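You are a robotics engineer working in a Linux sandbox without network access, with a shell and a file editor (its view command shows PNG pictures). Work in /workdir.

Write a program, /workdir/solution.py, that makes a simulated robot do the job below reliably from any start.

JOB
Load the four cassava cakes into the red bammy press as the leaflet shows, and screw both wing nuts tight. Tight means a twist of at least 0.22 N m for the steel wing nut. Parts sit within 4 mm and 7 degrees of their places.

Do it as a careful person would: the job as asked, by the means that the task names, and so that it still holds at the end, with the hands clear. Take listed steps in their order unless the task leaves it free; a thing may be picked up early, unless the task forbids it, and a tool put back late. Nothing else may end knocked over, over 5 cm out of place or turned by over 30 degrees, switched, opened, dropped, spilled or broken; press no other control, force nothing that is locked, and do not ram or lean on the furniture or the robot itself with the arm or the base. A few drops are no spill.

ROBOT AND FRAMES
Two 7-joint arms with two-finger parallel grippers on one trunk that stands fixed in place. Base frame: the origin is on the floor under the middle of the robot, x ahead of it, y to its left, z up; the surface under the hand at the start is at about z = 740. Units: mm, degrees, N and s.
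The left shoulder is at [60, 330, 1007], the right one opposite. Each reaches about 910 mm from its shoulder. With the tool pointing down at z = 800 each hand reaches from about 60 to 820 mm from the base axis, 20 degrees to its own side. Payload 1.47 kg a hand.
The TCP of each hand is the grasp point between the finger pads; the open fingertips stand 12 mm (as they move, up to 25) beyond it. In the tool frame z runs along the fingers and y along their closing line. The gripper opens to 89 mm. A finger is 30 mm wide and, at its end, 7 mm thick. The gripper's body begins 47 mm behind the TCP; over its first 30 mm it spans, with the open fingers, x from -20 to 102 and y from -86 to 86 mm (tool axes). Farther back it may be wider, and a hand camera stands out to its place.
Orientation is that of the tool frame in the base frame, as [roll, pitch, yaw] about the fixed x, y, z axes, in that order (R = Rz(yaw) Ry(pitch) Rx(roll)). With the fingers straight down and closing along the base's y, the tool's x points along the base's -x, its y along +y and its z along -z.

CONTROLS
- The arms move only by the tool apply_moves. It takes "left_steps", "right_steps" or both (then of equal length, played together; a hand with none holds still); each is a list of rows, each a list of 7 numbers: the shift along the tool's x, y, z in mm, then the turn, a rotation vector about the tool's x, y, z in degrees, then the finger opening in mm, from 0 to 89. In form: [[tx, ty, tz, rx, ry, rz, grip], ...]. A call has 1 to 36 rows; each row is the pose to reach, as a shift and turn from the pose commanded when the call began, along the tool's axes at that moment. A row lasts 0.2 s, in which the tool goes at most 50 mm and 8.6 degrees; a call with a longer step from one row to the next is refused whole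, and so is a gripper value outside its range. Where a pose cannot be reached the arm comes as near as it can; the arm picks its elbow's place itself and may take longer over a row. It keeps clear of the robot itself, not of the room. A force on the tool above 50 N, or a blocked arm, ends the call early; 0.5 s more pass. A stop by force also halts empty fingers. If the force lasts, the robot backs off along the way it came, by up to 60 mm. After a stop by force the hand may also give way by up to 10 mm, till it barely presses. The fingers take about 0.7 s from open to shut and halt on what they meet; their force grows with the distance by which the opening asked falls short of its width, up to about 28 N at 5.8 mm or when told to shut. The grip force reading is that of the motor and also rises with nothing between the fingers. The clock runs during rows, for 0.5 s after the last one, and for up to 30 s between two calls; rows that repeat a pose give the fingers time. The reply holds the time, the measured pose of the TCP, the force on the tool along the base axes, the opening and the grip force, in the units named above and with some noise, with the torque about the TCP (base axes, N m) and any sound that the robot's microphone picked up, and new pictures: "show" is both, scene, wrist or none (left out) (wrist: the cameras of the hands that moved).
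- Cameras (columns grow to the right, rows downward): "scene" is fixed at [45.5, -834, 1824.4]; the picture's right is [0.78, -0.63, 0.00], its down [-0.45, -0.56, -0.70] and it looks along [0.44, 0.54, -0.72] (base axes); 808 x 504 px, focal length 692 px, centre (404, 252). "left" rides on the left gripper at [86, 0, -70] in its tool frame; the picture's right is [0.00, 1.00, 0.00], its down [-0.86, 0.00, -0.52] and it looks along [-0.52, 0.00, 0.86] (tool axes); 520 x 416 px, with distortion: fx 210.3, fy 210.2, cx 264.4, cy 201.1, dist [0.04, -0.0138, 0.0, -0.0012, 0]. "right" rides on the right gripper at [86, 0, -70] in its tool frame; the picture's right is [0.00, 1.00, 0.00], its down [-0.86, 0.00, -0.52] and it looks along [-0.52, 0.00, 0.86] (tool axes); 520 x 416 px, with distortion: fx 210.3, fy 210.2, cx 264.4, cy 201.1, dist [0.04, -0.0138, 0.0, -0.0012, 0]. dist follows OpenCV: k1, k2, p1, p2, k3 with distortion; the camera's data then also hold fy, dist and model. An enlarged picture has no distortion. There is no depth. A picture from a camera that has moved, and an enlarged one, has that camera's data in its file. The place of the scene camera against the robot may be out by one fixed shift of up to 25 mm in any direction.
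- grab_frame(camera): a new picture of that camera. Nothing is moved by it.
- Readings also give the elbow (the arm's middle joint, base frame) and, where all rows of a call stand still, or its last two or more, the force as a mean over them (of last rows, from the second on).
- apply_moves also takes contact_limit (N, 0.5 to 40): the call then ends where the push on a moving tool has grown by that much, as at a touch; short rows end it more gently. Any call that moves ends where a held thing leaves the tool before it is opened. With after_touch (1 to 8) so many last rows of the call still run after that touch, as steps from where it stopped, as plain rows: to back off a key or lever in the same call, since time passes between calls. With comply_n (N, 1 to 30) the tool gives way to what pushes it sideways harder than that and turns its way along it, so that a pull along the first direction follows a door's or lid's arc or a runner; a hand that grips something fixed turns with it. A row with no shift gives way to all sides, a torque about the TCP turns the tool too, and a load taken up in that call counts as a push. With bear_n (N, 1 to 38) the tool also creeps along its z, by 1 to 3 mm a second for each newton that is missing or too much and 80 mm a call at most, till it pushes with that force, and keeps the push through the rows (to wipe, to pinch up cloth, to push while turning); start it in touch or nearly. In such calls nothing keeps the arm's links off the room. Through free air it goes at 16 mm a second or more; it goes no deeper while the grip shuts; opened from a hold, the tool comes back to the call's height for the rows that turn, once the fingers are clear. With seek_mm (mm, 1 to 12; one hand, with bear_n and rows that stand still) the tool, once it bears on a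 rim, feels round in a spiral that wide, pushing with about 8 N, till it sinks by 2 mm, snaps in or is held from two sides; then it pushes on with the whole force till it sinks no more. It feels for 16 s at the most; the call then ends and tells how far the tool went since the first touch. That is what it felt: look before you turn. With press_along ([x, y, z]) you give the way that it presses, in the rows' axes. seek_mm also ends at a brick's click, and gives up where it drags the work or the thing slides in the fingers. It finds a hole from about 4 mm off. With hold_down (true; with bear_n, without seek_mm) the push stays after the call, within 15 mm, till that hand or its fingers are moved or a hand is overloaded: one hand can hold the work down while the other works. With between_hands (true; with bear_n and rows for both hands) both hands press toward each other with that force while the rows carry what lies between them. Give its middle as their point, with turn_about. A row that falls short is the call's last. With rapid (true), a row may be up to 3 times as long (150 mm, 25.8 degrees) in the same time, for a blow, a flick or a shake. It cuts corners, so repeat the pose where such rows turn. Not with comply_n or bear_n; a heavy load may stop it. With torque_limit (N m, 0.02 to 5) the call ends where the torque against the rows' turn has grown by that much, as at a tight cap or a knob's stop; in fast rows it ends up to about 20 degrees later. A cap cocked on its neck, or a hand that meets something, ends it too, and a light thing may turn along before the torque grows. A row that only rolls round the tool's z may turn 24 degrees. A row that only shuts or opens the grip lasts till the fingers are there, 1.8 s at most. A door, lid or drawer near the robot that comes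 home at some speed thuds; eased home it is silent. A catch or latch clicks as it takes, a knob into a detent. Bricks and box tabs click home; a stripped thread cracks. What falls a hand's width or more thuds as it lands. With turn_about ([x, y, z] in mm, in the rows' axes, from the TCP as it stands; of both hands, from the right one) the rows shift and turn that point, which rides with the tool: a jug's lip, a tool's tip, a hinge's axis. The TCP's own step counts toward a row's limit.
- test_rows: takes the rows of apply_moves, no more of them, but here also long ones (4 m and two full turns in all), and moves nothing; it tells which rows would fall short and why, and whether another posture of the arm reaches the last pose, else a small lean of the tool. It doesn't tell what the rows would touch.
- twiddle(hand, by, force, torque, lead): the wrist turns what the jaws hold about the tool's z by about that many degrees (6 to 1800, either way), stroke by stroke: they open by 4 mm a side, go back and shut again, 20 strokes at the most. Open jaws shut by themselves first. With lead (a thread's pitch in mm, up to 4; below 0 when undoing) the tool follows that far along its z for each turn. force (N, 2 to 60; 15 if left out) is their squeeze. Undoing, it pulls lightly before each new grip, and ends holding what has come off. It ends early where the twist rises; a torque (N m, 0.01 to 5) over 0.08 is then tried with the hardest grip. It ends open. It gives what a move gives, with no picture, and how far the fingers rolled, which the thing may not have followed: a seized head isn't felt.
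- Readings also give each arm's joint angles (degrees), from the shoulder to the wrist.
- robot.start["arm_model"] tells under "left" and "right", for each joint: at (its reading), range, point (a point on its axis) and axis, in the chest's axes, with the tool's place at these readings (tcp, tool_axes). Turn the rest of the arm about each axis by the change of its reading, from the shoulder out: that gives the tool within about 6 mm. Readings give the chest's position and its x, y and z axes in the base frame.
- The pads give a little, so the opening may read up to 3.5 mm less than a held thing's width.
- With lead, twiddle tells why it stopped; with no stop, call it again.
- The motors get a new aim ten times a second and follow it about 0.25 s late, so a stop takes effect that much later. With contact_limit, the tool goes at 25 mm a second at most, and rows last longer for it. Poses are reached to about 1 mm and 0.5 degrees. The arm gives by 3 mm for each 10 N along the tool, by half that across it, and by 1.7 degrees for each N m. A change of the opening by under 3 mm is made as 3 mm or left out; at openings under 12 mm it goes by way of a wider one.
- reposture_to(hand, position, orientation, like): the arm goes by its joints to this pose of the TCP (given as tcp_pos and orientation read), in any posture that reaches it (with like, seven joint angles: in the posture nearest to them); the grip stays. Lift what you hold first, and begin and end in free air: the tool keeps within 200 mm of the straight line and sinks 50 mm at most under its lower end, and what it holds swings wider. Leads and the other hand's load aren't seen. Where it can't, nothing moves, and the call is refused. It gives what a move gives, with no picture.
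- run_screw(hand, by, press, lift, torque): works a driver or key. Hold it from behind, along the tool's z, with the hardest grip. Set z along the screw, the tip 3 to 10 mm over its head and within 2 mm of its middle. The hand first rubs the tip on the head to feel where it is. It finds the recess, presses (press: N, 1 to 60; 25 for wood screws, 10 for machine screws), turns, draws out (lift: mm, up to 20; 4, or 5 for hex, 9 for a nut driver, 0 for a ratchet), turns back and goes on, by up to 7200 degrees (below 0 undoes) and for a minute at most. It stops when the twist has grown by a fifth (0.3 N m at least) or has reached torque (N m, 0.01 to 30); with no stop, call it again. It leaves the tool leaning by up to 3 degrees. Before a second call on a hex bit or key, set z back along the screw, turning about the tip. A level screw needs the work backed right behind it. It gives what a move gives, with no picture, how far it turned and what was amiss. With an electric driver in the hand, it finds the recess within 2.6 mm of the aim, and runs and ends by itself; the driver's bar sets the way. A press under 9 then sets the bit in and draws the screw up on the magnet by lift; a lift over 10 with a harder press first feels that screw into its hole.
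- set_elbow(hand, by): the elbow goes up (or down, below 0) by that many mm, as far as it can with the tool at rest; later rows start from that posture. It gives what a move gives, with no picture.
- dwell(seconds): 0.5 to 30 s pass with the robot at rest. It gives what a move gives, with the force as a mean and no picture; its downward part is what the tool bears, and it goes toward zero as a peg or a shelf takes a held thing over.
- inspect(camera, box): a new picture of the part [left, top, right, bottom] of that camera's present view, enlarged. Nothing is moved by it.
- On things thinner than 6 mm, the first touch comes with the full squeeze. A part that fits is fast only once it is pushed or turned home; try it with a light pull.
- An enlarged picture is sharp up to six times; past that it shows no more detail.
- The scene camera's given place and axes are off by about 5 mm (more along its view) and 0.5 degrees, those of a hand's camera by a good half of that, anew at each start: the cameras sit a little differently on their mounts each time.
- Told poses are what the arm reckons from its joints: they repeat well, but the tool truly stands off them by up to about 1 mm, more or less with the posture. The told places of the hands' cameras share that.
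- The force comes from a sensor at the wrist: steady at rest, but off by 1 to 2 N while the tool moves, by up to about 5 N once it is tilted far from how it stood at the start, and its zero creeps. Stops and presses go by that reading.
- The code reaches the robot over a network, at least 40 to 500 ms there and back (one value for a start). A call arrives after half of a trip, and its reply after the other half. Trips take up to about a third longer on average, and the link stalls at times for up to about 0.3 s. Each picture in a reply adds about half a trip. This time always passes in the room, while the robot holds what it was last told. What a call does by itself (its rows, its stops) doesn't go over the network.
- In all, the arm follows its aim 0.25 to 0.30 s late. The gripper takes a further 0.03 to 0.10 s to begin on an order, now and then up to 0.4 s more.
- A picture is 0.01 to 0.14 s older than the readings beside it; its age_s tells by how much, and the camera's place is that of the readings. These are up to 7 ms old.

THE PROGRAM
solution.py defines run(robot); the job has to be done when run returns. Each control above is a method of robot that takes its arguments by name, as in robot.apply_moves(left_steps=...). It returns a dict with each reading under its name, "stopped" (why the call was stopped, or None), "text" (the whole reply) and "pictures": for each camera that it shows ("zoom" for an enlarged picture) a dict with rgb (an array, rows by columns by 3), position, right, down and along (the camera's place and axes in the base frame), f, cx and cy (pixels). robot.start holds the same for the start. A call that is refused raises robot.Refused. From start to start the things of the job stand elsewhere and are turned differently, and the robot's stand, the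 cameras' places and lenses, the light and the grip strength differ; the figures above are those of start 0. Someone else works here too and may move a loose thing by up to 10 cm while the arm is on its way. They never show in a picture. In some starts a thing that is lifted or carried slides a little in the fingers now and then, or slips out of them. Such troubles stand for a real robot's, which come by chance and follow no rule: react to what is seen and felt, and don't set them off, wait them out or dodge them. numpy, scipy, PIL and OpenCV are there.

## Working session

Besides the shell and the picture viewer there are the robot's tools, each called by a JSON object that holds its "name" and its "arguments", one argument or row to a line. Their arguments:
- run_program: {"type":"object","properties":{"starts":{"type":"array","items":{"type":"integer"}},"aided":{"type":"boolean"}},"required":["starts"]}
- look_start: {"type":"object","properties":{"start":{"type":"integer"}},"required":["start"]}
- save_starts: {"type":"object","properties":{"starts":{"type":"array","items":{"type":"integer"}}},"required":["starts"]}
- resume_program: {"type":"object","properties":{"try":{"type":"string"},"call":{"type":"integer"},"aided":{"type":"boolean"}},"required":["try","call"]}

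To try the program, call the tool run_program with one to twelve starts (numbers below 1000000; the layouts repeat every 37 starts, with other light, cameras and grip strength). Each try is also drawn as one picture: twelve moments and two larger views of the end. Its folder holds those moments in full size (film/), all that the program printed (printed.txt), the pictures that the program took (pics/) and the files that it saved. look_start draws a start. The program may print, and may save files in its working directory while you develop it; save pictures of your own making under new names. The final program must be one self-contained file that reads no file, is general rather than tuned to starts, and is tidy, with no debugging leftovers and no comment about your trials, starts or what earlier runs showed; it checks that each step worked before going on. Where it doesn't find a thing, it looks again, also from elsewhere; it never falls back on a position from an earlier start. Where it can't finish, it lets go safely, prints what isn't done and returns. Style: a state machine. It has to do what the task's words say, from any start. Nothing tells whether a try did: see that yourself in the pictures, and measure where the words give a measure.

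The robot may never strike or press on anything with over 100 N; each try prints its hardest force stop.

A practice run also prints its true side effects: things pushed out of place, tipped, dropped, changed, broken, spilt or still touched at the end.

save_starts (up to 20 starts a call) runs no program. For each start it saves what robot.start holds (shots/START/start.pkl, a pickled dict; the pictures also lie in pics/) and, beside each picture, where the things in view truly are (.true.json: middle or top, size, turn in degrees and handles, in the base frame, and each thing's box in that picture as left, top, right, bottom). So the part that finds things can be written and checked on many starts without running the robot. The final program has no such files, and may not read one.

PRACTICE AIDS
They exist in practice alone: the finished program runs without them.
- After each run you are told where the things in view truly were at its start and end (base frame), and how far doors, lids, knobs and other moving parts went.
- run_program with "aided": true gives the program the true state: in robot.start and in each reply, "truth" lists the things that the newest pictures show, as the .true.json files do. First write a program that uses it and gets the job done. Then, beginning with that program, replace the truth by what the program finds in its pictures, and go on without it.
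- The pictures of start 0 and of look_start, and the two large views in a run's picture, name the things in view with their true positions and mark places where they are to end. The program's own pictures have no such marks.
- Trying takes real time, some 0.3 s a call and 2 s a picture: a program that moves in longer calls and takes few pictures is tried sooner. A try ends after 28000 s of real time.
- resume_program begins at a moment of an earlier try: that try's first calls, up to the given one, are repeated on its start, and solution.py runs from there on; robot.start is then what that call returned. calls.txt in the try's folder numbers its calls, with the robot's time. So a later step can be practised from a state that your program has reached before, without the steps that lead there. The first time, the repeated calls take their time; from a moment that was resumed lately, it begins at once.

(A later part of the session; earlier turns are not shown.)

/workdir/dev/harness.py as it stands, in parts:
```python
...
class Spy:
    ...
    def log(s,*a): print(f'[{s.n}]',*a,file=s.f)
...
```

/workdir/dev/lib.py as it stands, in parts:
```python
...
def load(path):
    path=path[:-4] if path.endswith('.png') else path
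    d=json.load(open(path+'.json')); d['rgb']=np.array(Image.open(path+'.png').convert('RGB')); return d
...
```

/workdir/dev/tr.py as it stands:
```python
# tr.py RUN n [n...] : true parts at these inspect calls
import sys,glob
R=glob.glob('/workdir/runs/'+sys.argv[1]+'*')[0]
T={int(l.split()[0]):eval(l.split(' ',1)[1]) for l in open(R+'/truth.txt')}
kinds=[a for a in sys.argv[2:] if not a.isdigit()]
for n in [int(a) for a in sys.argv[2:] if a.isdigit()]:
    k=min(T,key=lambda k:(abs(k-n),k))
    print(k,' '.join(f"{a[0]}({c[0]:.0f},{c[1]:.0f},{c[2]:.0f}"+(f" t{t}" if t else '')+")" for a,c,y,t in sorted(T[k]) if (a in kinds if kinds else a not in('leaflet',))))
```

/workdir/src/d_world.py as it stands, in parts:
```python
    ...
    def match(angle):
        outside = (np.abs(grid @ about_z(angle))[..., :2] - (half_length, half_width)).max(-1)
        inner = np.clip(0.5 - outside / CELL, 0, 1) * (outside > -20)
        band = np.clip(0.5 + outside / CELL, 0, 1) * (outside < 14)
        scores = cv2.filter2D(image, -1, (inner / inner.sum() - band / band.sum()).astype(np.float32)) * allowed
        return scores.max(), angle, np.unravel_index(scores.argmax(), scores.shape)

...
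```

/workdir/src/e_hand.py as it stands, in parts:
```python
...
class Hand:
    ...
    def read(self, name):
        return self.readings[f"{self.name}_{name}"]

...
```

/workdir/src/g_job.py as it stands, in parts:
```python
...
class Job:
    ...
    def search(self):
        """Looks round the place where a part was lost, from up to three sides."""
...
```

View /workdir/view/wedge1.png

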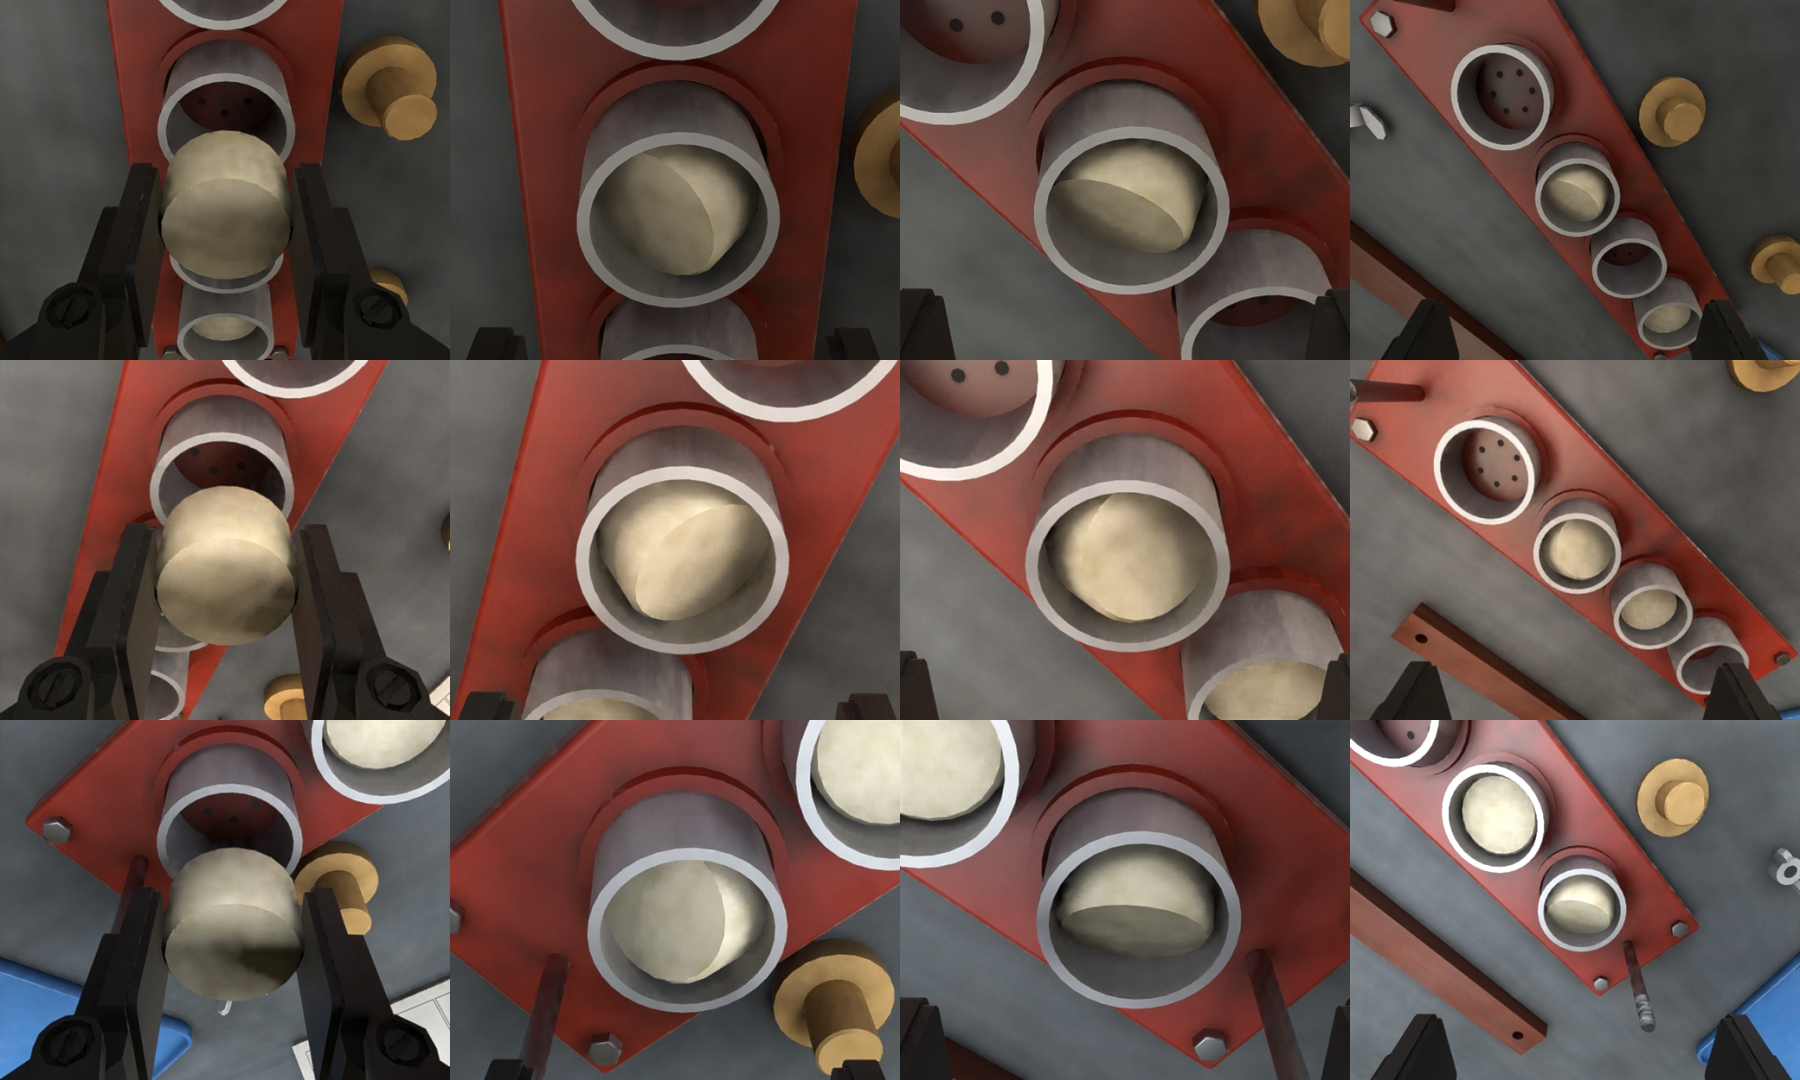

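```bash
cd /workdir; head -c 900 runs/028_start129/truth.txt; echo; cat dev/harness.py; cat > dev/cakestat.py <<'E'
import sys,glob,re,numpy as np
np.set_printoptions(precision=1,suppress=True,linewidth=200)
from scipy.spatial.transform import Rotation
for R in sorted(sum([glob.glob(f'/workdir/runs/{a}*') for a in sys.argv[1:]],[])):
    L=open(R+'/log.txt').read().splitlines()
    T={int(l.split()[0]):eval(l.split(' ',1)[1]) for l in open(R+'/truth.txt')}
    kind=None; pose=None
    for i,l in enumerate(L):
        n=int(l[1:l.index(']')])
        m=re.search(r'# move (\w+) (\w+)',l)
        if m: kind=m[1]; hand=m[2]
        m=re.match(r'\[(\d+)\] ([lr]) .* t\d+ (\[.*?\]) (\[.*?\]) F (\[.*?\]) op (\S*) (\S+) (\S+)',l)
        if m: pose=(np.array(eval(m[3])),Rotation.from_euler('xyz',eval(m[4]),degrees=True).as_matrix(),eval(m[5]),float(m[7]),float(m[8]))
        if kind!='cake': continue
        if '# held' in l: hn=n; hp=pose; hl=l
        if '# lowered' in l: lp=pose; ll=l
        if '== check' in l and 'lp' in dir() and lp is not None:
            rp=pose
            nxt=[x for x in L[i+1:i+6] if '==' in x][0].split()[2]
            t=T.get(hn,[]); 
            cakes=[np.array(c) for a,c,y,tt in t if a.startswith('cake')]; rings=[np.array(c) for a,c,y,tt in t if a.startswith('ring') or 'ring' in a]
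            if cakes:
                c=min(cakes,key=lambda c:np.linalg.norm(c-hp[0])); loc=hp[1].T@(c-hp[0]); cr=lp[0]+lp[1]@loc
                r=min(rings,key=lambda r:np.linalg.norm(r-cr)); 
                y=lp[1][:,1]; x=np.cross([0,0,-1.],y)*-1
                off=np.array([(cr-r)@x,(cr-r)@y,cr[2]])
            else: off=None
            t2=T.get(n+1,[]); z=[c[2] for a,c,y,tt in t2 if a.startswith('cake') and np.linalg.norm(np.array(c)[:2]-r[:2])<15]
            tilt=np.degrees(np.arccos(-lp[1][2,2]))
            print(R[-12:].lstrip('/s'),n,hand[0],f'tilt {tilt:3.0f} op {lp[3]} f {lp[4]}','trueoff',off,'lean',hl.split()[-1],'z',z,nxt if nxt!='choose' else '')
            lp=None
E
python dev/cakestat.py 027 028
```

```text
6 [('ring', [466.0, 146.0, 758.0], 145.0, 0), ('cake', [531.0, -504.0, 755.0], -72.0, 0), ('plunger', [634.0, 148.0, 760.0], 153.0, 0), ('ring', [585.0, 25.0, 758.0], -99.0, 0), ('cake', [555.0, -581.0, 755.0], -72.0, 0), ('plunger', [700.0, -94.0, 760.0], -70.0, 0), ('ring', [733.0, 14.0, 758.0], -43.0, 0), ('cake', [607.0, -480.0, 755.0], -72.0, 0), ('plunger', [669.0, -182.0, 760.0], -86.0, 0), ('ring', [762.0, 111.0, 758.0], 3.0, 0), ('cake', [631.0, -556.0, 755.0], -72.0, 0), ('plunger', [689.0, -341.0, 760.0], -78.0, 0), ('bar', [406.0, -250.0, 749.0], -87.0, 0), ('nut', [489.0, -67.0, 749.0], -31.0, 90), ('nut', [734.0, -418.0, 751.0], -61.0, 0), ('tray', [581.0, -530.0, 746.0], -72.0, 0)]
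7 [('ring', [466.0, 146.0, 758.0], 145.0, 0), ('cake', [531.0, -504.0, 755.0], -72.0, 0), ('plunger', [634.0, 148.0, 760.0], 153.0, 0), ('ring', [585.0, 25.0, 758.0], -99.0, 0), ('cake', [555.0,
"""dev only: wraps the robot, logs calls, exposes truth"""
import glob,time,pickle,sys,traceback,os,io
import numpy as np, cv2
np.set_printoptions(precision=2,suppress=True,linewidth=220)
SPY=[None]
def sources(ns,upto='z'):
    for f in sorted(glob.glob('/workdir/src/*.py')):
        if f.split('/')[-1][0]<=upto: exec(compile(open(f).read(),f,'exec'),ns)
def note(*a):
    if SPY[0]: SPY[0].log('#',*a)
LAST=[None]
def draw(v,shape,pose,screens=(),again=False):
    if not SPY[0]: return
    im=LAST[0] if again and LAST[0] is not None else v.rgb.copy(); LAST[0]=im
    P,_=v.visible(shape,pose,screens)
    for u in v.project(pose(P)): cv2.circle(im,(int(u[0]*16),int(u[1]*16)),20,(0,255,255) if again else (0,255,0),-1,cv2.LINE_AA,4)
    os.makedirs('dbg',exist_ok=True); cv2.imwrite(f'dbg/{SPY[0].n:03d}.jpg',im[...,::-1])
NS={}
class P(pickle.Pickler):
    def persistent_id(s,o):
        if isinstance(o,Spy): return ('robot',)
        if isinstance(o,type) and NS.get(o.__name__) is o: return ('cls',o.__name__)
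        if isinstance(o,NS['View']): return ('none',)
        if isinstance(o,NS['Shape']):
            for k,v in NS['SHAPES'].items():
                if v is o: return ('shape',k)
        if isinstance(o,dict) and 'rgb' in o: return ('none',)
class U(pickle.Unpickler):
    def persistent_load(s,i):
        return {'robot':lambda:SPY[0],'cls':lambda:NS[i[1]],'none':lambda:None,'shape':lambda:NS['SHAPES'][i[1]]}[i[0]]()
def stage(job,state):
    s=SPY[0]; s.log('==',state,f'real {time.time()-s.t0:.0f}')
    job.planner.known={}
    os.makedirs('st',exist_ok=True)
    with open(f'st/{s.n:03d}_{state}.pkl','wb') as f: P(f).dump(job)
def restore(path):
    job=U(open(path,'rb')).load(); n,state=os.path.basename(path)[:-4].split('_',1)
    if SPY[0]: SPY[0].n=int(n)
    return job,state
class Spy:
    def __init__(s,robot):
        s._r=robot; s.start=robot.start; s.Refused=robot.Refused; s.n=0; s.f=open('log.txt','w',buffering=1); s.seen=[]; s.t0=time.time(); s.real=0; SPY[0]=s
    def log(s,*a): print(f'[{s.n}]',*a,file=s.f)
    def __getattr__(s,name):
        fn=getattr(s._r,name)
        def call(**kw):
            t=time.time()
            try: r=fn(**kw)
            except s.Refused as e: s.log('REFUSED',name,e); raise
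            s.real+=time.time()-t; s.n+=1
            h='left' if ('left_steps' in kw or kw.get('hand')=='left' or kw.get('camera')=='left') else 'right'
            if 'truth' in r: s.seen=r['truth']
            o={k:v for k,v in kw.items() if not k.endswith('_steps') and k not in('hand','camera','position','orientation','like','press_along')}
            if name=='inspect':
                s.log(h[0],'inspect',kw['box'])
                if s.seen:
                    with open('truth.txt','a') as f: print(s.n,[(t['name'].split()[-1],t['centre'],t['yaw'],t['tilt']) for t in s.seen],file=f)
                return r
            n=len(kw.get(h+'_steps',[])); g=kw[h+'_steps'][-1][6] if n else ''
            if h+'_tcp_pos' in r:
                s.log(h[0],name[:5],n,o or '',f"t{r['clock']:.0f}",r[h+'_tcp_pos'],r[h+'_orientation'],'F',r[h+'_force'],'op',g and round(g,1),r[h+'_opening'],r[h+'_gripper_force'],'q',[round(a) for a in r[h+'_joint angles']],(r.get('stopped') or '')[:150], *(['SOUND',r[k]] for k in r if 'sound' in k))
            if name in('twiddle','run_screw') or 'seek_mm' in kw: s.log('   ',{k:v for k,v in r.items() if not k.startswith(('left','right','chest','pictures','text','truth'))},'T',r[h+'_torque'])
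            return r
        return call
027_start112 113 r tilt   0 op 38.1 f 2.7 trueoff [  0.1   0.9 799. ] lean 0.6 z [771.0] 
027_start112 128 r tilt   1 op 38.1 f 3.1 trueoff [ -0.   -0.8 800.9] lean 0.9 z [771.0] 
027_start112 144 r tilt   0 op 38.1 f 3.1 trueoff [  0.5   0.  800. ] lean 0.9 z [771.0] 
027_start112 196 r tilt   1 op 38.1 f 3.0 trueoff [ -0.1  -0.4 800.7] lean 1.2 z [771.0] 
027_start74 110 r tilt   0 op 38.0 f 1.7 trueoff [  0.5  -0.4 801.1] lean 0.3 z [771.0] 
027_start74 122 r tilt   0 op 38.0 f 2.5 trueoff [  1.    0.4 799.1] lean 0.1 z [771.0] 
027_start74 134 r tilt   0 op 37.7 f 2.3 trueoff [  0.3  -0.1 801.1] lean 0.6 z [771.0] 
027_start74 150 r tilt   1 op 37.7 f 3.5 trueoff [  2.1   0.  799.4] lean 0.6 z [771.0] 
027_start78 120 r tilt   0 op 38.2 f 1.9 trueoff [  0.2   0.7 795.7] lean 0.3 z [771.0] 
027_start78 134 r tilt   1 op 38.2 f 2.0 trueoff [ -0.6   1.6 799.7] lean 1.0 z [771.0] 
027_start78 150 r tilt   1 op 38.2 f 2.1 trueoff [  0.5   0.6 800.4] lean 0.3 z [771.0] 
027_start78 165 r tilt   1 op 37.8 f 2.4 trueoff [  0.9   0.3 800. ] lean 0.4 z [771.0] 
027_start79 106 r tilt   0 op 37.9 f 2.4 trueoff [  0.3   0.6 799.4] lean 0.8 z [771.0] 
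027_start79 119 r tilt   0 op 37.9 f 2.6 trueoff [ -0.2   0.5 799.8] lean 0.4 z [771.0] 
027_start79 133 r tilt   0 op 37.9 f 2.9 trueoff [  1.3   0.6 799.4] lean 0.4 z [771.0] 
027_start79 146 r tilt   1 op 37.9 f 2.4 trueoff [ -0.    0.7 799.9] lean 0.5 z [771.0] 
027_start81 111 r tilt   0 op 38.0 f 2.3 trueoff [ -0.8   0.1 799.7] lean 0.4 z [771.0] 
027_start81 126 r tilt   1 op 38.0 f 2.6 trueoff [  0.1   0.5 799.2] lean 0.5 z [771.0] 
027_start81 138 r tilt   1 op 38.0 f 2.5 trueoff [  0.   -0.1 800.3] lean 0.4 z [771.0] 
027_start81 154 r tilt   0 op 38.0 f 2.7 trueoff [ -0.8  -0.4 799.9] lean 0.4 z [771.0] 
027_start82 132 r tilt   1 op 38.1 f 3.0 trueoff [  0.7  -0.4 800.1] lean 1.0 z [771.0] 
027_start82 147 r tilt   1 op 38.1 f 2.6 trueoff [  1.4  -0.3 799.4] lean 0.6 z [771.0] 
027_start82 160 r tilt   0 op 38.1 f 2.2 trueoff [  0.6  -1.5 801.1] lean 0.7 z [771.0] 
027_start82 173 r tilt   0 op 38.1 f 3.0 trueoff [  0.2   0.3 799.6] lean 0.2 z [771.0] 
027_start83 110 r tilt   0 op 37.6 f 3.6 trueoff [ -0.3  -0.1 801. ] lean 0.6 z [771.0] 
027_start83 125 r tilt   0 op 37.9 f 2.7 trueoff [  0.1   0.3 800.7] lean 0.4 z [771.0] 
027_start83 141 r tilt   0 op 37.9 f 2.7 trueoff [ -0.    1.1 799.1] lean 0.3 z [771.0] 
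027_start83 153 r tilt   1 op 37.9 f 2.7 trueoff [  0.    0.5 797.7] lean 0.6 z [771.0] 
027_start84 109 r tilt   0 op 38.0 f 1.7 trueoff [ -0.5   0.8 799.4] lean 0.5 z [771.0] 
027_start84 122 r tilt   0 op 38.0 f 1.8 trueoff [ -0.3  -0.6 799.5] lean 0.8 z [771.0] 
027_start84 134 r tilt   1 op 38.0 f 2.8 trueoff [ -0.4  -1.4 799.8] lean 0.7 z [771.0] 
027_start84 149 r tilt   0 op 37.6 f 2.0 trueoff [ -0.8  -0.8 798.3] lean 0.4 z [771.0] 
027_start85 117 r tilt   0 op 38.1 f 2.3 trueoff [  0.3   0.1 800.3] lean 0.5 z [771.0] 
027_start85 132 r tilt   0 op 38.1 f 2.4 trueoff [  0.1  -0.3 800. ] lean 0.6 z [771.0] 
027_start85 147 r tilt   0 op 38.1 f 2.3 trueoff [ -0.2  -0.4 800.9] lean 0.3 z [771.0] 
027_start85 159 r tilt   0 op 38.1 f 2.7 trueoff [  0.1  -0.1 799.7] lean 0.3 z [771.0] 
027_start86 104 r tilt   1 op 37.2 f 3.1 trueoff [  0.9   0.  798.5] lean 0.7 z [771.0] 
027_start86 120 r tilt   0 op 37.6 f 2.7 trueoff [  1.5   0.2 801.4] lean 0.3 z [771.0] 
027_start86 137 r tilt   0 op 36.8 f 3.3 trueoff [  1.4  -0.6 800. ] lean 0.4 z [771.0] 
027_start86 154 r tilt   0 op 38.0 f 2.3 trueoff [  0.8  -0.  800.4] lean 0.3 z [771.0] 
027_start89 144 r tilt   0 op 38.1 f 2.7 trueoff [  0.2  -0.1 800.5] lean 0.4 z [771.0] 
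027_start89 158 r tilt   1 op 38.1 f 2.4 trueoff [ -0.3   0.3 800.4] lean 0.8 z [771.0] 
027_start89 173 r tilt   1 op 38.1 f 2.7 trueoff [  1.1  -0.6 799.9] lean 0.5 z [771.0] 
027_start89 220 r tilt   1 op 38.1 f 2.8 trueoff [ -0.2   0.3 799.1] lean 0.7 z [777.0] nudge
027_start93 105 r tilt   1 op 37.9 f 2.6 trueoff [  1.5  -0.1 799.1] lean 0.2 z [771.0] 
027_start93 120 r tilt   1 op 37.9 f 2.7 trueoff [  0.8   0.4 800.2] lean 0.6 z [771.0] 
027_start93 137 r tilt   0 op 37.9 f 2.5 trueoff [  1.5   0.2 799.7] lean 0.3 z [771.0] 
027_start93 150 r tilt   0 op 37.9 f 2.8 trueoff [  1.6   0.2 800.6] lean 0.6 z [771.0] 
028_start113 108 r tilt   1 op 37.2 f 3.5 trueoff [  1.4  -0.4 799.7] lean 0.6 z [771.0] 
028_start113 127 r tilt   0 op 38.1 f 1.8 trueoff [ -0.4   0.6 799.5] lean 0.1 z [780.0] nudge
028_start113 186 r tilt   0 op 38.1 f 1.2 trueoff [  0.9  -0.8 800.8] lean 0.7 z [771.0] 
028_start113 200 r tilt   1 op 37.5 f 2.5 trueoff [  0.4  -0.1 799.7] lean 0.3 z [771.0] 
028_start114 115 r tilt   0 op 37.8 f 3.1 trueoff [  1.5  -0.8 799.9] lean 0.2 z [771.0] 
028_start114 146 r tilt   1 op 37.1 f 2.3 trueoff [  1.9  -0.2 799.3] lean 0.5 z [771.0] 
028_start114 163 r tilt   1 op 37.8 f 3.4 trueoff [  1.3  -0.  800. ] lean 0.5 z [771.0] 
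028_start114 191 r tilt   1 op 37.1 f 2.4 trueoff [  1.8   0.5 800. ] lean 0.9 z [771.0] 
028_start117 112 r tilt   1 op 37.5 f 1.8 trueoff [ -0.1  -0.1 801.5] lean 0.1 z [771.0] 
028_start117 130 r tilt   0 op 37.3 f 3.9 trueoff [  1.   -0.2 800. ] lean 0.6 z [771.0] 
028_start117 147 r tilt   5 op 38.1 f 2.2 trueoff [  0.8  -0.1 799.3] lean 0.2 z [771.0] 
028_start117 164 r tilt   0 op 37.3 f 3.6 trueoff [  0.2   0.4 800.3] lean 0.1 z [771.0] 
028_start124 146 r tilt  10 op 37.7 f 3.3 trueoff [  0.9  -0.5 799. ] lean 0.4 z [771.0] 
028_start124 160 r tilt   6 op 37.7 f 2.7 trueoff [ -0.1  -0.2 798.7] lean 0.4 z [771.0] 
028_start124 178 r tilt   5 op 37.9 f 2.0 trueoff [ -0.1  -0.2 799.4] lean 0.3 z [780.0] nudge
028_start124 257 r tilt  10 op 37.7 f 3.2 trueoff [  1.1  -1.1 799.9] lean 0.1 z [771.0] 
028_start125 114 r tilt   0 op 38.0 f 2.8 trueoff [  0.4   0.1 800.5] lean 0.2 z [771.0] 
028_start125 129 r tilt   1 op 38.0 f 2.7 trueoff [ -0.1  -0.2 799.3] lean 0.3 z [771.0] 
028_start125 144 r tilt   0 op 37.6 f 2.2 trueoff [  0.9   0.5 799.3] lean 0.3 z [771.0] nudge
028_start125 171 r tilt   0 op 37.6 f 1.9 trueoff [ -0.1  -0.2 800.1] lean 0.3 z [771.0] 
028_start127 112 r tilt   5 op 37.2 f 3.3 trueoff [  1.6  -0.9 799.7] lean 0.5 z [771.0] 
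028_start127 127 r tilt   0 op 38.1 f 1.6 trueoff [ -0.6  -0.4 800.3] lean 0.4 z [771.0] 
028_start127 141 r tilt   1 op 38.1 f 1.2 trueoff [  0.2   0.4 800.7] lean 0.6 z [771.0] 
028_start127 158 r tilt   0 op 38.1 f 2.5 trueoff [  0.2  -0.  800. ] lean 0.0 z [771.0] nudge
028_start128 109 r tilt   0 op 37.6 f 2.3 trueoff [  1.7   0.  799.6] lean 0.4 z [771.0] 
028_start128 124 r tilt   0 op 37.2 f 3.1 trueoff [  1.8   0.6 799.5] lean 0.3 z [771.0] 
028_start128 138 r tilt   1 op 37.6 f 2.9 trueoff [  0.5  -0.2 799.9] lean 0.6 z [771.0] 
028_start128 154 r tilt   1 op 37.2 f 2.9 trueoff [  2.7   0.8 799.7] lean 0.7 z [771.0] 
028_start129 111 r tilt   1 op 38.2 f 2.1 trueoff [ -1.    0.6 799.8] lean 0.4 z [771.0] 
028_start129 126 r tilt   0 op 38.2 f 2.0 trueoff [ -0.7  -0.2 799.6] lean 0.2 z [780.0] nudge
028_start129 175 r tilt   1 op 38.2 f 2.4 trueoff [ -0.7  -0.2 800.1] lean 0.5 z [771.0] 
028_start129 201 r tilt   5 op 38.2 f 2.5 trueoff [  0.8  -0.7 811.4] lean 3.6 z [781.0] 
028_start129 226 r tilt   0 op 37.8 f 1.7 trueoff [ -0.5   0.4 811. ] lean 3.0 z [781.0] 
028_start129 253 r tilt   5 op 37.8 f 1.8 trueoff [ -1.8  -0.4 811.9] lean 3.3 z [781.0] 
028_start129 268 r tilt   5 op 37.8 f 3.2 trueoff [ -0.2   0.3 798.6] lean 0.3 z [771.0] 
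028_start152 113 r tilt   0 op 38.3 f 2.3 trueoff [ -0.9   0.5 799.9] lean 0.5 z [771.0] nudge
028_start152 141 r tilt   0 op 38.0 f 2.2 trueoff [  0.1   1.  800.6] lean 0.5 z [771.0] 
028_start152 159 r tilt   0 op 38.0 f 1.9 trueoff [ -0.4   0.5 800.3] lean 0.1 z [771.0] nudge
028_start152 185 r tilt   1 op 38.0 f 2.2 trueoff [  1.4   0.2 800.2] lean 0.8 z [771.0] 
028_start159 191 r tilt   0 op 38.0 f 2.4 trueoff [  0.6  -0.4 800.2] lean 0.3 z [771.0] 
028_start159 208 r tilt   1 op 38.0 f 2.4 trueoff [  0.1  -0.4 801. ] lean 0.7 z [771.0] 
028_start159 237 r tilt   0 op 38.0 f 2.1 trueoff [  0.6  -0.1 799.8] lean 0.7 z [771.0] 
028_start159 253 r tilt   0 op 37.2 f 2.5 trueoff [  0.4  -0.2 799.1] lean 0.3 z [771.0] 
028_start79 113 r tilt   0 op 37.7 f 3.2 trueoff [  0.2  -0.5 799.4] lean 0.4 z [771.0] 
028_start79 127 r tilt   0 op 37.9 f 2.7 trueoff [  1.2   0.7 801.1] lean 0.3 z [771.0] 
028_start79 145 r tilt   0 op 37.9 f 2.4 trueoff [ -0.3   0.8 799.5] lean 0.2 z [776.0] nudge
028_start79 194 r tilt   0 op 37.7 f 3.0 trueoff [  1.2  -0.2 799.9] lean 0.7 z [771.0] 
028_start89 129 r tilt   5 op 38.1 f 2.1 trueoff [  0.3  -0.4 800.6] lean 0.8 z [771.0] 
028_start89 143 r tilt   5 op 38.1 f 2.7 trueoff [  0.4  -1.4 799.1] lean 0.2 z [771.0] 
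028_start89 160 r tilt   6 op 38.4 f 2.1 trueoff [  1.1  -0.6 799.4] lean 0.8 z [771.0] 
028_start89 177 r tilt   0 op 37.5 f 2.9 trueoff [  0.6   0.1 799.1] lean 0.2 z [771.0] 
```

```bash
cd /workdir; for x in "028_start129 127 134 136" "028_start113 128 136 138" "028_start124 179 187 189" "028_start79 146 153 155" "027_start89 221 228" "028_start125 145 152" "028_start127 159 166" "028_start152 114 121 160 167"; do echo $x; python dev/tr.py $x cake; done; python - <<'E'
import json,glob
d=json.load(open(glob.glob('/workdir/shots/0/pics/*scene*.true.json')[0])) if glob.glob('/workdir/shots/0/pics/*scene*.true.json') else json.load(open(glob.glob('/workdir/shots/0/*scene*.true.json')[0]))
for t in (d if isinstance(d,list) else d.get('things',d)):
    if 'cake' in str(t): print(t); break
E
sed -n 205,262p src/d_world.py
```

```text
028_start129 127 134 136
127 c(531,-504,755) c(592,-312,771) c(593,-180,780 t36) c(631,-556,755)
134 c(531,-504,755) c(592,-312,771) c(594,-181,780 t37) c(631,-556,755)
136 c(531,-504,755) c(592,-312,771) c(594,-181,780 t37) c(631,-556,755)
028_start113 128 136 138
128 c(522,-506,755) c(593,-544,755) c(593,-173,771) c(593,-108,780 t35)
136 c(522,-506,755) c(593,-544,755) c(593,-173,771) c(593,-108,780 t33)
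138 c(522,-506,755) c(593,-544,755) c(593,-173,771) c(593,-108,780 t33)
028_start124 179 187 189
179 c(664,-240,780 t36) c(664,-174,771) c(664,-44,771) c(795,-525,755)
187 c(664,-241,780 t37) c(664,-174,771) c(664,-44,771) c(795,-525,755)
189 c(664,-241,780 t37) c(664,-174,771) c(664,-44,771) c(795,-525,755)
028_start79 146 153 155
146 c(628,-384,755) c(664,-242,771) c(664,-175,776 t15) c(666,-110,771)
155 c(628,-384,755) c(663,-174,771) c(664,-242,771) c(666,-110,771)
155 c(628,-384,755) c(663,-174,771) c(664,-242,771) c(666,-110,771)
027_start89 221 228
221 c(593,-317,771) c(593,-251,777 t17) c(594,-383,771) c(594,-183,771)
229 c(593,-317,771) c(594,-383,771) c(594,-251,771) c(594,-183,771)
028_start125 145 152
145 c(592,-311,771) c(592,-181,771) c(593,-625,755) c(594,-115,771)
154 c(592,-311,771) c(592,-181,771) c(593,-625,755) c(594,-115,771)
028_start127 159 166
159 c(663,-240,771) c(663,-109,771) c(665,-172,771) c(665,-44,771)
167 c(663,-240,771) c(663,-109,771) c(665,-172,771) c(665,-44,771)
028_start152 114 121 160 167
114 c(592,-518,755) c(630,-274,771) c(669,-540,755) c(691,-463,755)
123 c(592,-518,755) c(630,-274,771) c(669,-540,755) c(691,-463,755)
160 c(628,-143,771) c(630,-274,771) c(630,-209,771) c(669,-540,755)
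169 c(628,-143,771) c(630,-274,771) c(630,-209,771) c(669,-540,755)
{'name': 'cassava cake', 'centre': [616.0, -384.0, 755.0], 'size': [42.0, 42.0, 22.0], 'yaw': -90.0, 'tilt': 0, 'foot_top_z': [744.0, 766.0], 'box': [481, 361, 504, 386]}
        if self.seated("bar"):
            return
        self.parts = [part for part in self.parts if part.kind != "bar"]
        brown = top_view(views, lambda r, g, b: r > 1.12 * g, TABLE + 15)
        brown[(np.abs(self.press.local(MAP)[..., :2]) < np.add(PLATE_HALF, 6)).all(-1)] = 0
        pose, score = best_rectangle(brown, 172, 18, np.arange(0, 180, 4.0), self.on_table(MAP, 10))
        if score > 0.5:
            self.parts.append(Part("bar", self.refined(views, "bar", pose)))

    def on_table(self, points, margin=0.0):
        return (np.abs(points - self.press.p)[..., :2] < WORKPLACE - margin).all(-1)

    def slot_pose(self, kind, slot):
        ring = self.seated("ring").get(slot) if kind in ("cake", "plunger") else None
        place = ring.pose.p if ring else self.press(({"bar": (0,), "nut": STUDS}.get(kind, SEATS)[slot], 0, 0))
        return Pose([place[0], place[1], FOOT[kind]], self.press.R)

    def sight_ring(self, view, slot, screens):
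        """Measures a seated ring anew, since each camera has small errors of its own."""
        ring = self.seated("ring")[slot]
        screens = screens + [(part.shape, part.pose) for part in self.parts if part.slot is not None and part is not ring]
        fit = view.locate(ring.shape, [ring.pose], 5, (3, 3, 0.8, 0.01, 0.01, 0.01), screens)
        note("target", round(fit.quality, 2), fit.count, fit.pose.p - ring.pose.p)  #dev
        draw(view, ring.shape, fit.pose, screens, True)  #dev
        if fit.quality > GOOD_FIT:
            ring.pose = Pose([*fit.pose.p[:2], FOOT["ring"]])

    def in_slot(self, view, kind, slot):
        """The part of this kind, if the view shows one sitting squarely in this slot."""
        if kind in ("cake", "plunger"):
            self.sight_ring(view, slot, [(SHAPES[kind], self.slot_pose(kind, slot))])
        shape, seat = SHAPES["cake top" if kind == "cake" else kind], self.slot_pose(kind, slot)
        screens = [(part.shape, part.pose) for part in self.parts if part.slot is not None and part.kind != kind]
        poses = [seat @ Pose(np.zeros(3), about_z(angle)) for angle in (range(0, 180, 4) if kind == "nut" else [0])]
        lean = 5 if kind == "nut" else 0.4 if kind == "bar" else 1
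        play = 2.5 if kind in ("cake", "plunger") else 4.5
        fit = view.locate(shape, poses, play, (1.5, 1.5, 1.5, lean, lean, 10 if kind == "nut" else 0.5), screens)
        note("in slot", kind, slot, round(fit.quality, 2), fit.count, fit.pose.p - seat.p, "lean", round(fit.pose.lean, 1))  #dev
        draw(view, shape, fit.pose, screens)  #dev
        square = (flat_distance(fit.pose.p, seat.p) < play + 1 and abs(fit.pose.p[2] - seat.p[2]) < 4
                  and fit.pose.lean < 3 + 2 * lean)
        needed = {"cake": 0.82, "bar": FAIR_FIT}.get(kind, 0.6)
        if square and fit.quality > needed and fit.count > 20 and (kind != "cake" or self.filled(view, slot)):
            return Part(kind, Pose([*fit.pose.p[:2], seat.p[2]], stood_up(fit.pose).R), slot=slot)
        return None

    def filled(self, view, slot):
        """Whether something hides the red floor of a seated ring."""
        ring = self.seated("ring")[slot]
        floor = disc(19, 2) + 0.5 * UP
        pixels = view.project(ring.pose(floor[~ring.shape.hides(floor, ring.pose.local(view.eye))]))
        pixels = pixels[view.contains(pixels)]
        if len(pixels) < 20:
            return False
        red, green, _ = view.sample(view.field("colour"), pixels[None])[0].T
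        return np.mean(red > 1.25 * green) < 0.3

    def rest_poses(self, kind, at, fallen, turns=None):
```

```bash
cd /workdir
cat src/c_view.py
```

```text
# ---------------------------------------------------------------- pictures

Fit = namedtuple("Fit", "pose quality count")

# How far a fit may move a thing: along x, y, z (mm) and about them (degrees).
SLIDING = (20, 20, 0.01, 0.01, 0.01, 0.01)
ON_THE_FLAT = (20, 20, 0.01, 0.01, 0.01, 20)
FREELY = (20, 20, 20, 20, 20, 20)


class View:
    """An enlarged hand camera picture: a pinhole camera with its image."""

    def __init__(self, picture, correction=np.zeros(6), screens=()):
        self.picture, self.rgb, self.screens = picture, picture["rgb"], list(screens)
        left, _, right = np.linalg.svd(np.array([picture[k] for k in ("right", "down", "along")]).T)
        self.told = Pose(picture["position"], left @ right)
        self.focal = float(picture["f"])
        self.centre = np.array([picture["cx"], picture["cy"]]) - 0.5
        self.limits = np.array(self.rgb.shape[1::-1])
        self.correct(correction)
        self._fields = {}

    def correct(self, correction):
        self.camera = self.told @ Pose(correction[:3], turn(correction[3:]))
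        self.eye = self.camera.p
        return self

    def project(self, points):
        q = self.camera.local(points)
        return q[..., :2] / np.maximum(q[..., 2:], 1.0) * self.focal + self.centre

    def lift(self, pixels, z):
        """Where the rays through these pixels meet the level z."""
        x = (np.asarray(pixels, float) - self.centre) / self.focal
        rays = np.concatenate([x, np.ones(x.shape[:-1] + (1,))], -1) @ self.camera.R.T
        return self.eye + rays * ((z - self.eye[2]) / np.minimum(rays[..., 2:], -1e-3))

    def contains(self, pixels, margin=2):
        return ((pixels >= margin) & (pixels < self.limits - 1 - margin)).all(-1)

    def scale(self, point):
        """Pixels per mm at this point."""
        return self.focal / max(self.camera.local(point)[2], 30.0)

    def sample(self, image, pixels):
        pixels = np.clip(pixels, -9999, 9999).astype(np.float32)
        return cv2.remap(image, pixels[..., 0], pixels[..., 1], cv2.INTER_LINEAR)

    def cover(self, solids, pose, grow=0.0):
        """Mask of the pixels that these solids cover."""
        mask = np.zeros(self.rgb.shape[:2], np.uint8)
        for _, corners in solids:
            points = pose(corners)
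            points = points[self.camera.local(points)[:, 2] > 10]
            if len(points) > 2:
                hull = cv2.convexHull(np.clip(self.project(points), -9999, 9999).round().astype(np.int32))
                cv2.fillConvexPoly(mask, hull, 1)
                cv2.polylines(mask, [hull], True, 1, min(200, 1 + int(2 * grow * self.scale(points.mean(0)))))
        return mask > 0

    def field(self, name):
        """Smoothed, white-balanced and edge images, made when first asked for."""
        if not self._fields:
            soft = cv2.GaussianBlur(self.rgb.astype(np.float32), (0, 0), 1.0)
            tone = np.sqrt(soft + 8) * 20
            gx, gy = (cv2.Sobel(tone, cv2.CV_32F, *d, ksize=3, scale=1 / 8) for d in ((1, 0), (0, 1)))
            power = (gx * gx + gy * gy).sum(2)
            floor = max(1.5, 2.2 * float(np.sqrt(np.percentile(power, 40))))
            double = np.dstack([(gx * gx - gy * gy).sum(2), 2 * (gx * gy).sum(2)])
            colours = soft[::4, ::4].reshape(-1, 3) + 4
            saturation = np.ptp(colours, axis=1) / colours.max(1)
            grey = np.median(colours[saturation <= max(0.3, np.percentile(saturation, 5))], axis=0)
            self._fields = {"soft": soft, "colour": (soft + 4) / grey, "tone": tone, "floor": floor,
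                            "edge": np.sqrt(power), "grain": double / (power + (1.5 * floor) ** 2)[..., None]}
        return self._fields[name]

    def trace(self, points, tangents):
        """Pixels and image normals of edge points."""
        pixels = self.project(points)
        along = unit(self.project(points + 0.05 * tangents) - pixels)
        return pixels, np.c_[along[:, 1], -along[:, 0]]

    def find_edges(self, pixels, normals, reach):
        """Offset to the best edge along each normal, and whether there is one."""
        steps = np.arange(-reach - 1, reach + 1.01, 0.5)
        lines = pixels[:, None] + steps[None, :, None] * normals[:, None]
        aside = 2 * (normals[:, None, ::-1] * (1, -1))
        left, middle, right = (self.sample(self.field("tone"), lines + k * aside) for k in (-1, 0, 1))
        tone = (left + middle + right) / 3
        slope = np.linalg.norm(tone[:, 2:] - tone[:, :-2], axis=2)
        crossing = np.linalg.norm(right - left, axis=2)[:, 2:-2] / 4
        before, here, after = slope[:, :-2], slope[:, 1:-1], slope[:, 2:]
        steps, floor = steps[2:-2], 0.65 * self.field("floor")
        peaks = (here >= before) & (here >= after) & (here > floor) & (crossing < 0.55 * here)
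        merit = peaks * np.minimum(here, 8 * floor) * np.exp(-(steps / reach) ** 2)
        rows, best = np.arange(len(pixels)), merit.argmax(1)
        a, b, c = before[rows, best], here[rows, best], after[rows, best]
        return steps[best] + np.clip(0.25 * (a - c) / (a - 2 * b + c - 1e-6), -0.25, 0.25), merit[rows, best] > 0

    def visible(self, shape, pose, screens=()):
        points, tangents = shape.outline(pose, self.eye, self.screens + list(screens))
        inside = self.contains(self.project(pose(points)), 4)
        return points[inside], tangents[inside]

    def search(self, shape, poses, radius, screens, keep):
        """Slides each pose over a level disc and gives the best matches of the outline."""
        middle = poses[0](shape.middle)
        step = max(1.0, 1.3 / self.scale(middle), radius / 22)
        grain = cv2.GaussianBlur(self.field("grain"), (0, 0), 0.45 * step * self.scale(middle))
        shifts, matches = disc(radius, step), []
        for pose in poses:
            points, tangents = self.visible(shape, pose, screens)
            if len(points) < 12:
                continue
            thin = slice(None, None, 1 + len(points) // 130)
            points, tangents = pose(points[thin]), tangents[thin] @ pose.R.T
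            want = doubled(self.trace(points, tangents)[1]).astype(np.float32)
            x, y, z = ((shifts @ self.camera.R).T[..., None].astype(np.float32)
                       + self.camera.local(points).T[:, None].astype(np.float32))
            columns, rows = (value / z * self.focal + float(centre) for value, centre in zip((x, y), self.centre))
            scores = cv2.remap(grain, columns, rows, cv2.INTER_LINEAR).reshape(len(shifts), -1) @ want.ravel() / len(want)
            matches.append((scores.max(), pose.shifted(shifts[scores.argmax()])))
        return [pose for _, pose in sorted(matches, key=lambda m: -m[0])[:keep]]

    def fit(self, shape, start, freedom=ON_THE_FLAT, screens=(), frame=np.eye(3), reaches=(1.6, 1.0, 0.7)):
        """Draws the outline onto the picture's edges; freedom counts along the frame's axes."""
        middle, freedom = start(shape.middle), np.array(freedom, float)
        scale = self.scale(middle)

        def moved(x):
            R = turn(frame @ (x[3:] * freedom[3:]))
            return Pose(middle + frame @ (x[:3] * freedom[:3]) + R @ (start.p - middle), R @ start.R)

        x = np.zeros(6)
        for reach in (*reaches, None):
            pose = moved(x)
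            points, tangents = self.visible(shape, pose, screens)
            if len(points) < 12:
                return Fit(pose, 0.0, 0)
            pixels, normals = self.trace(pose(points), tangents @ pose.R.T)
            offsets, good = self.find_edges(pixels, normals, max(2.0, round((reach or 0.7) * scale)))
            if reach is None or good.sum() < 8:
                return Fit(pose, float(np.mean(good & (np.abs(offsets) < max(0.9, 0.4 * scale)))), len(points))
            edges = pixels + offsets[:, None] * normals
            noise = max(0.5, 0.2 * scale)
            for _ in range(4):
                def misses(y):
                    return ((self.project(moved(y)(points[good])) - edges[good]) * normals[good]).sum(1) / noise
                miss = misses(x)
                slopes = np.array([(misses(x + 1e-3 * e) - miss) / 1e-3 for e in np.eye(6)]).T
                weights = 0.25 / (1 + miss ** 2)
                x = x - np.linalg.solve(slopes.T @ (slopes * weights[:, None]) + np.eye(6),
                                        slopes.T @ (miss * weights) + x)

    def locate(self, shape, poses, radius, freedom=ON_THE_FLAT, screens=(), frame=np.eye(3)):
        """The best fit that starts from one of these poses, each slid by up to the radius."""
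        keep, reaches = (8, (4.0, 2.5, 1.6, 1.0, 0.7)) if freedom is FREELY else (3, (1.6, 1.0, 0.7))
        starts = self.search(shape, poses, radius, screens, keep) + (poses if len(poses) == 1 else [])
        fits = [self.fit(shape, pose, freedom, screens, frame, reaches) for pose in starts]
        return max(fits, key=lambda f: f.quality, default=Fit(poses[0], 0.0, 0))


def doubled(normals):
    """Directions as double angles, so that an edge matches whichever side is the brighter."""
    return np.c_[normals[:, 0] ** 2 - normals[:, 1] ** 2, 2 * normals[:, 0] * normals[:, 1]]
```

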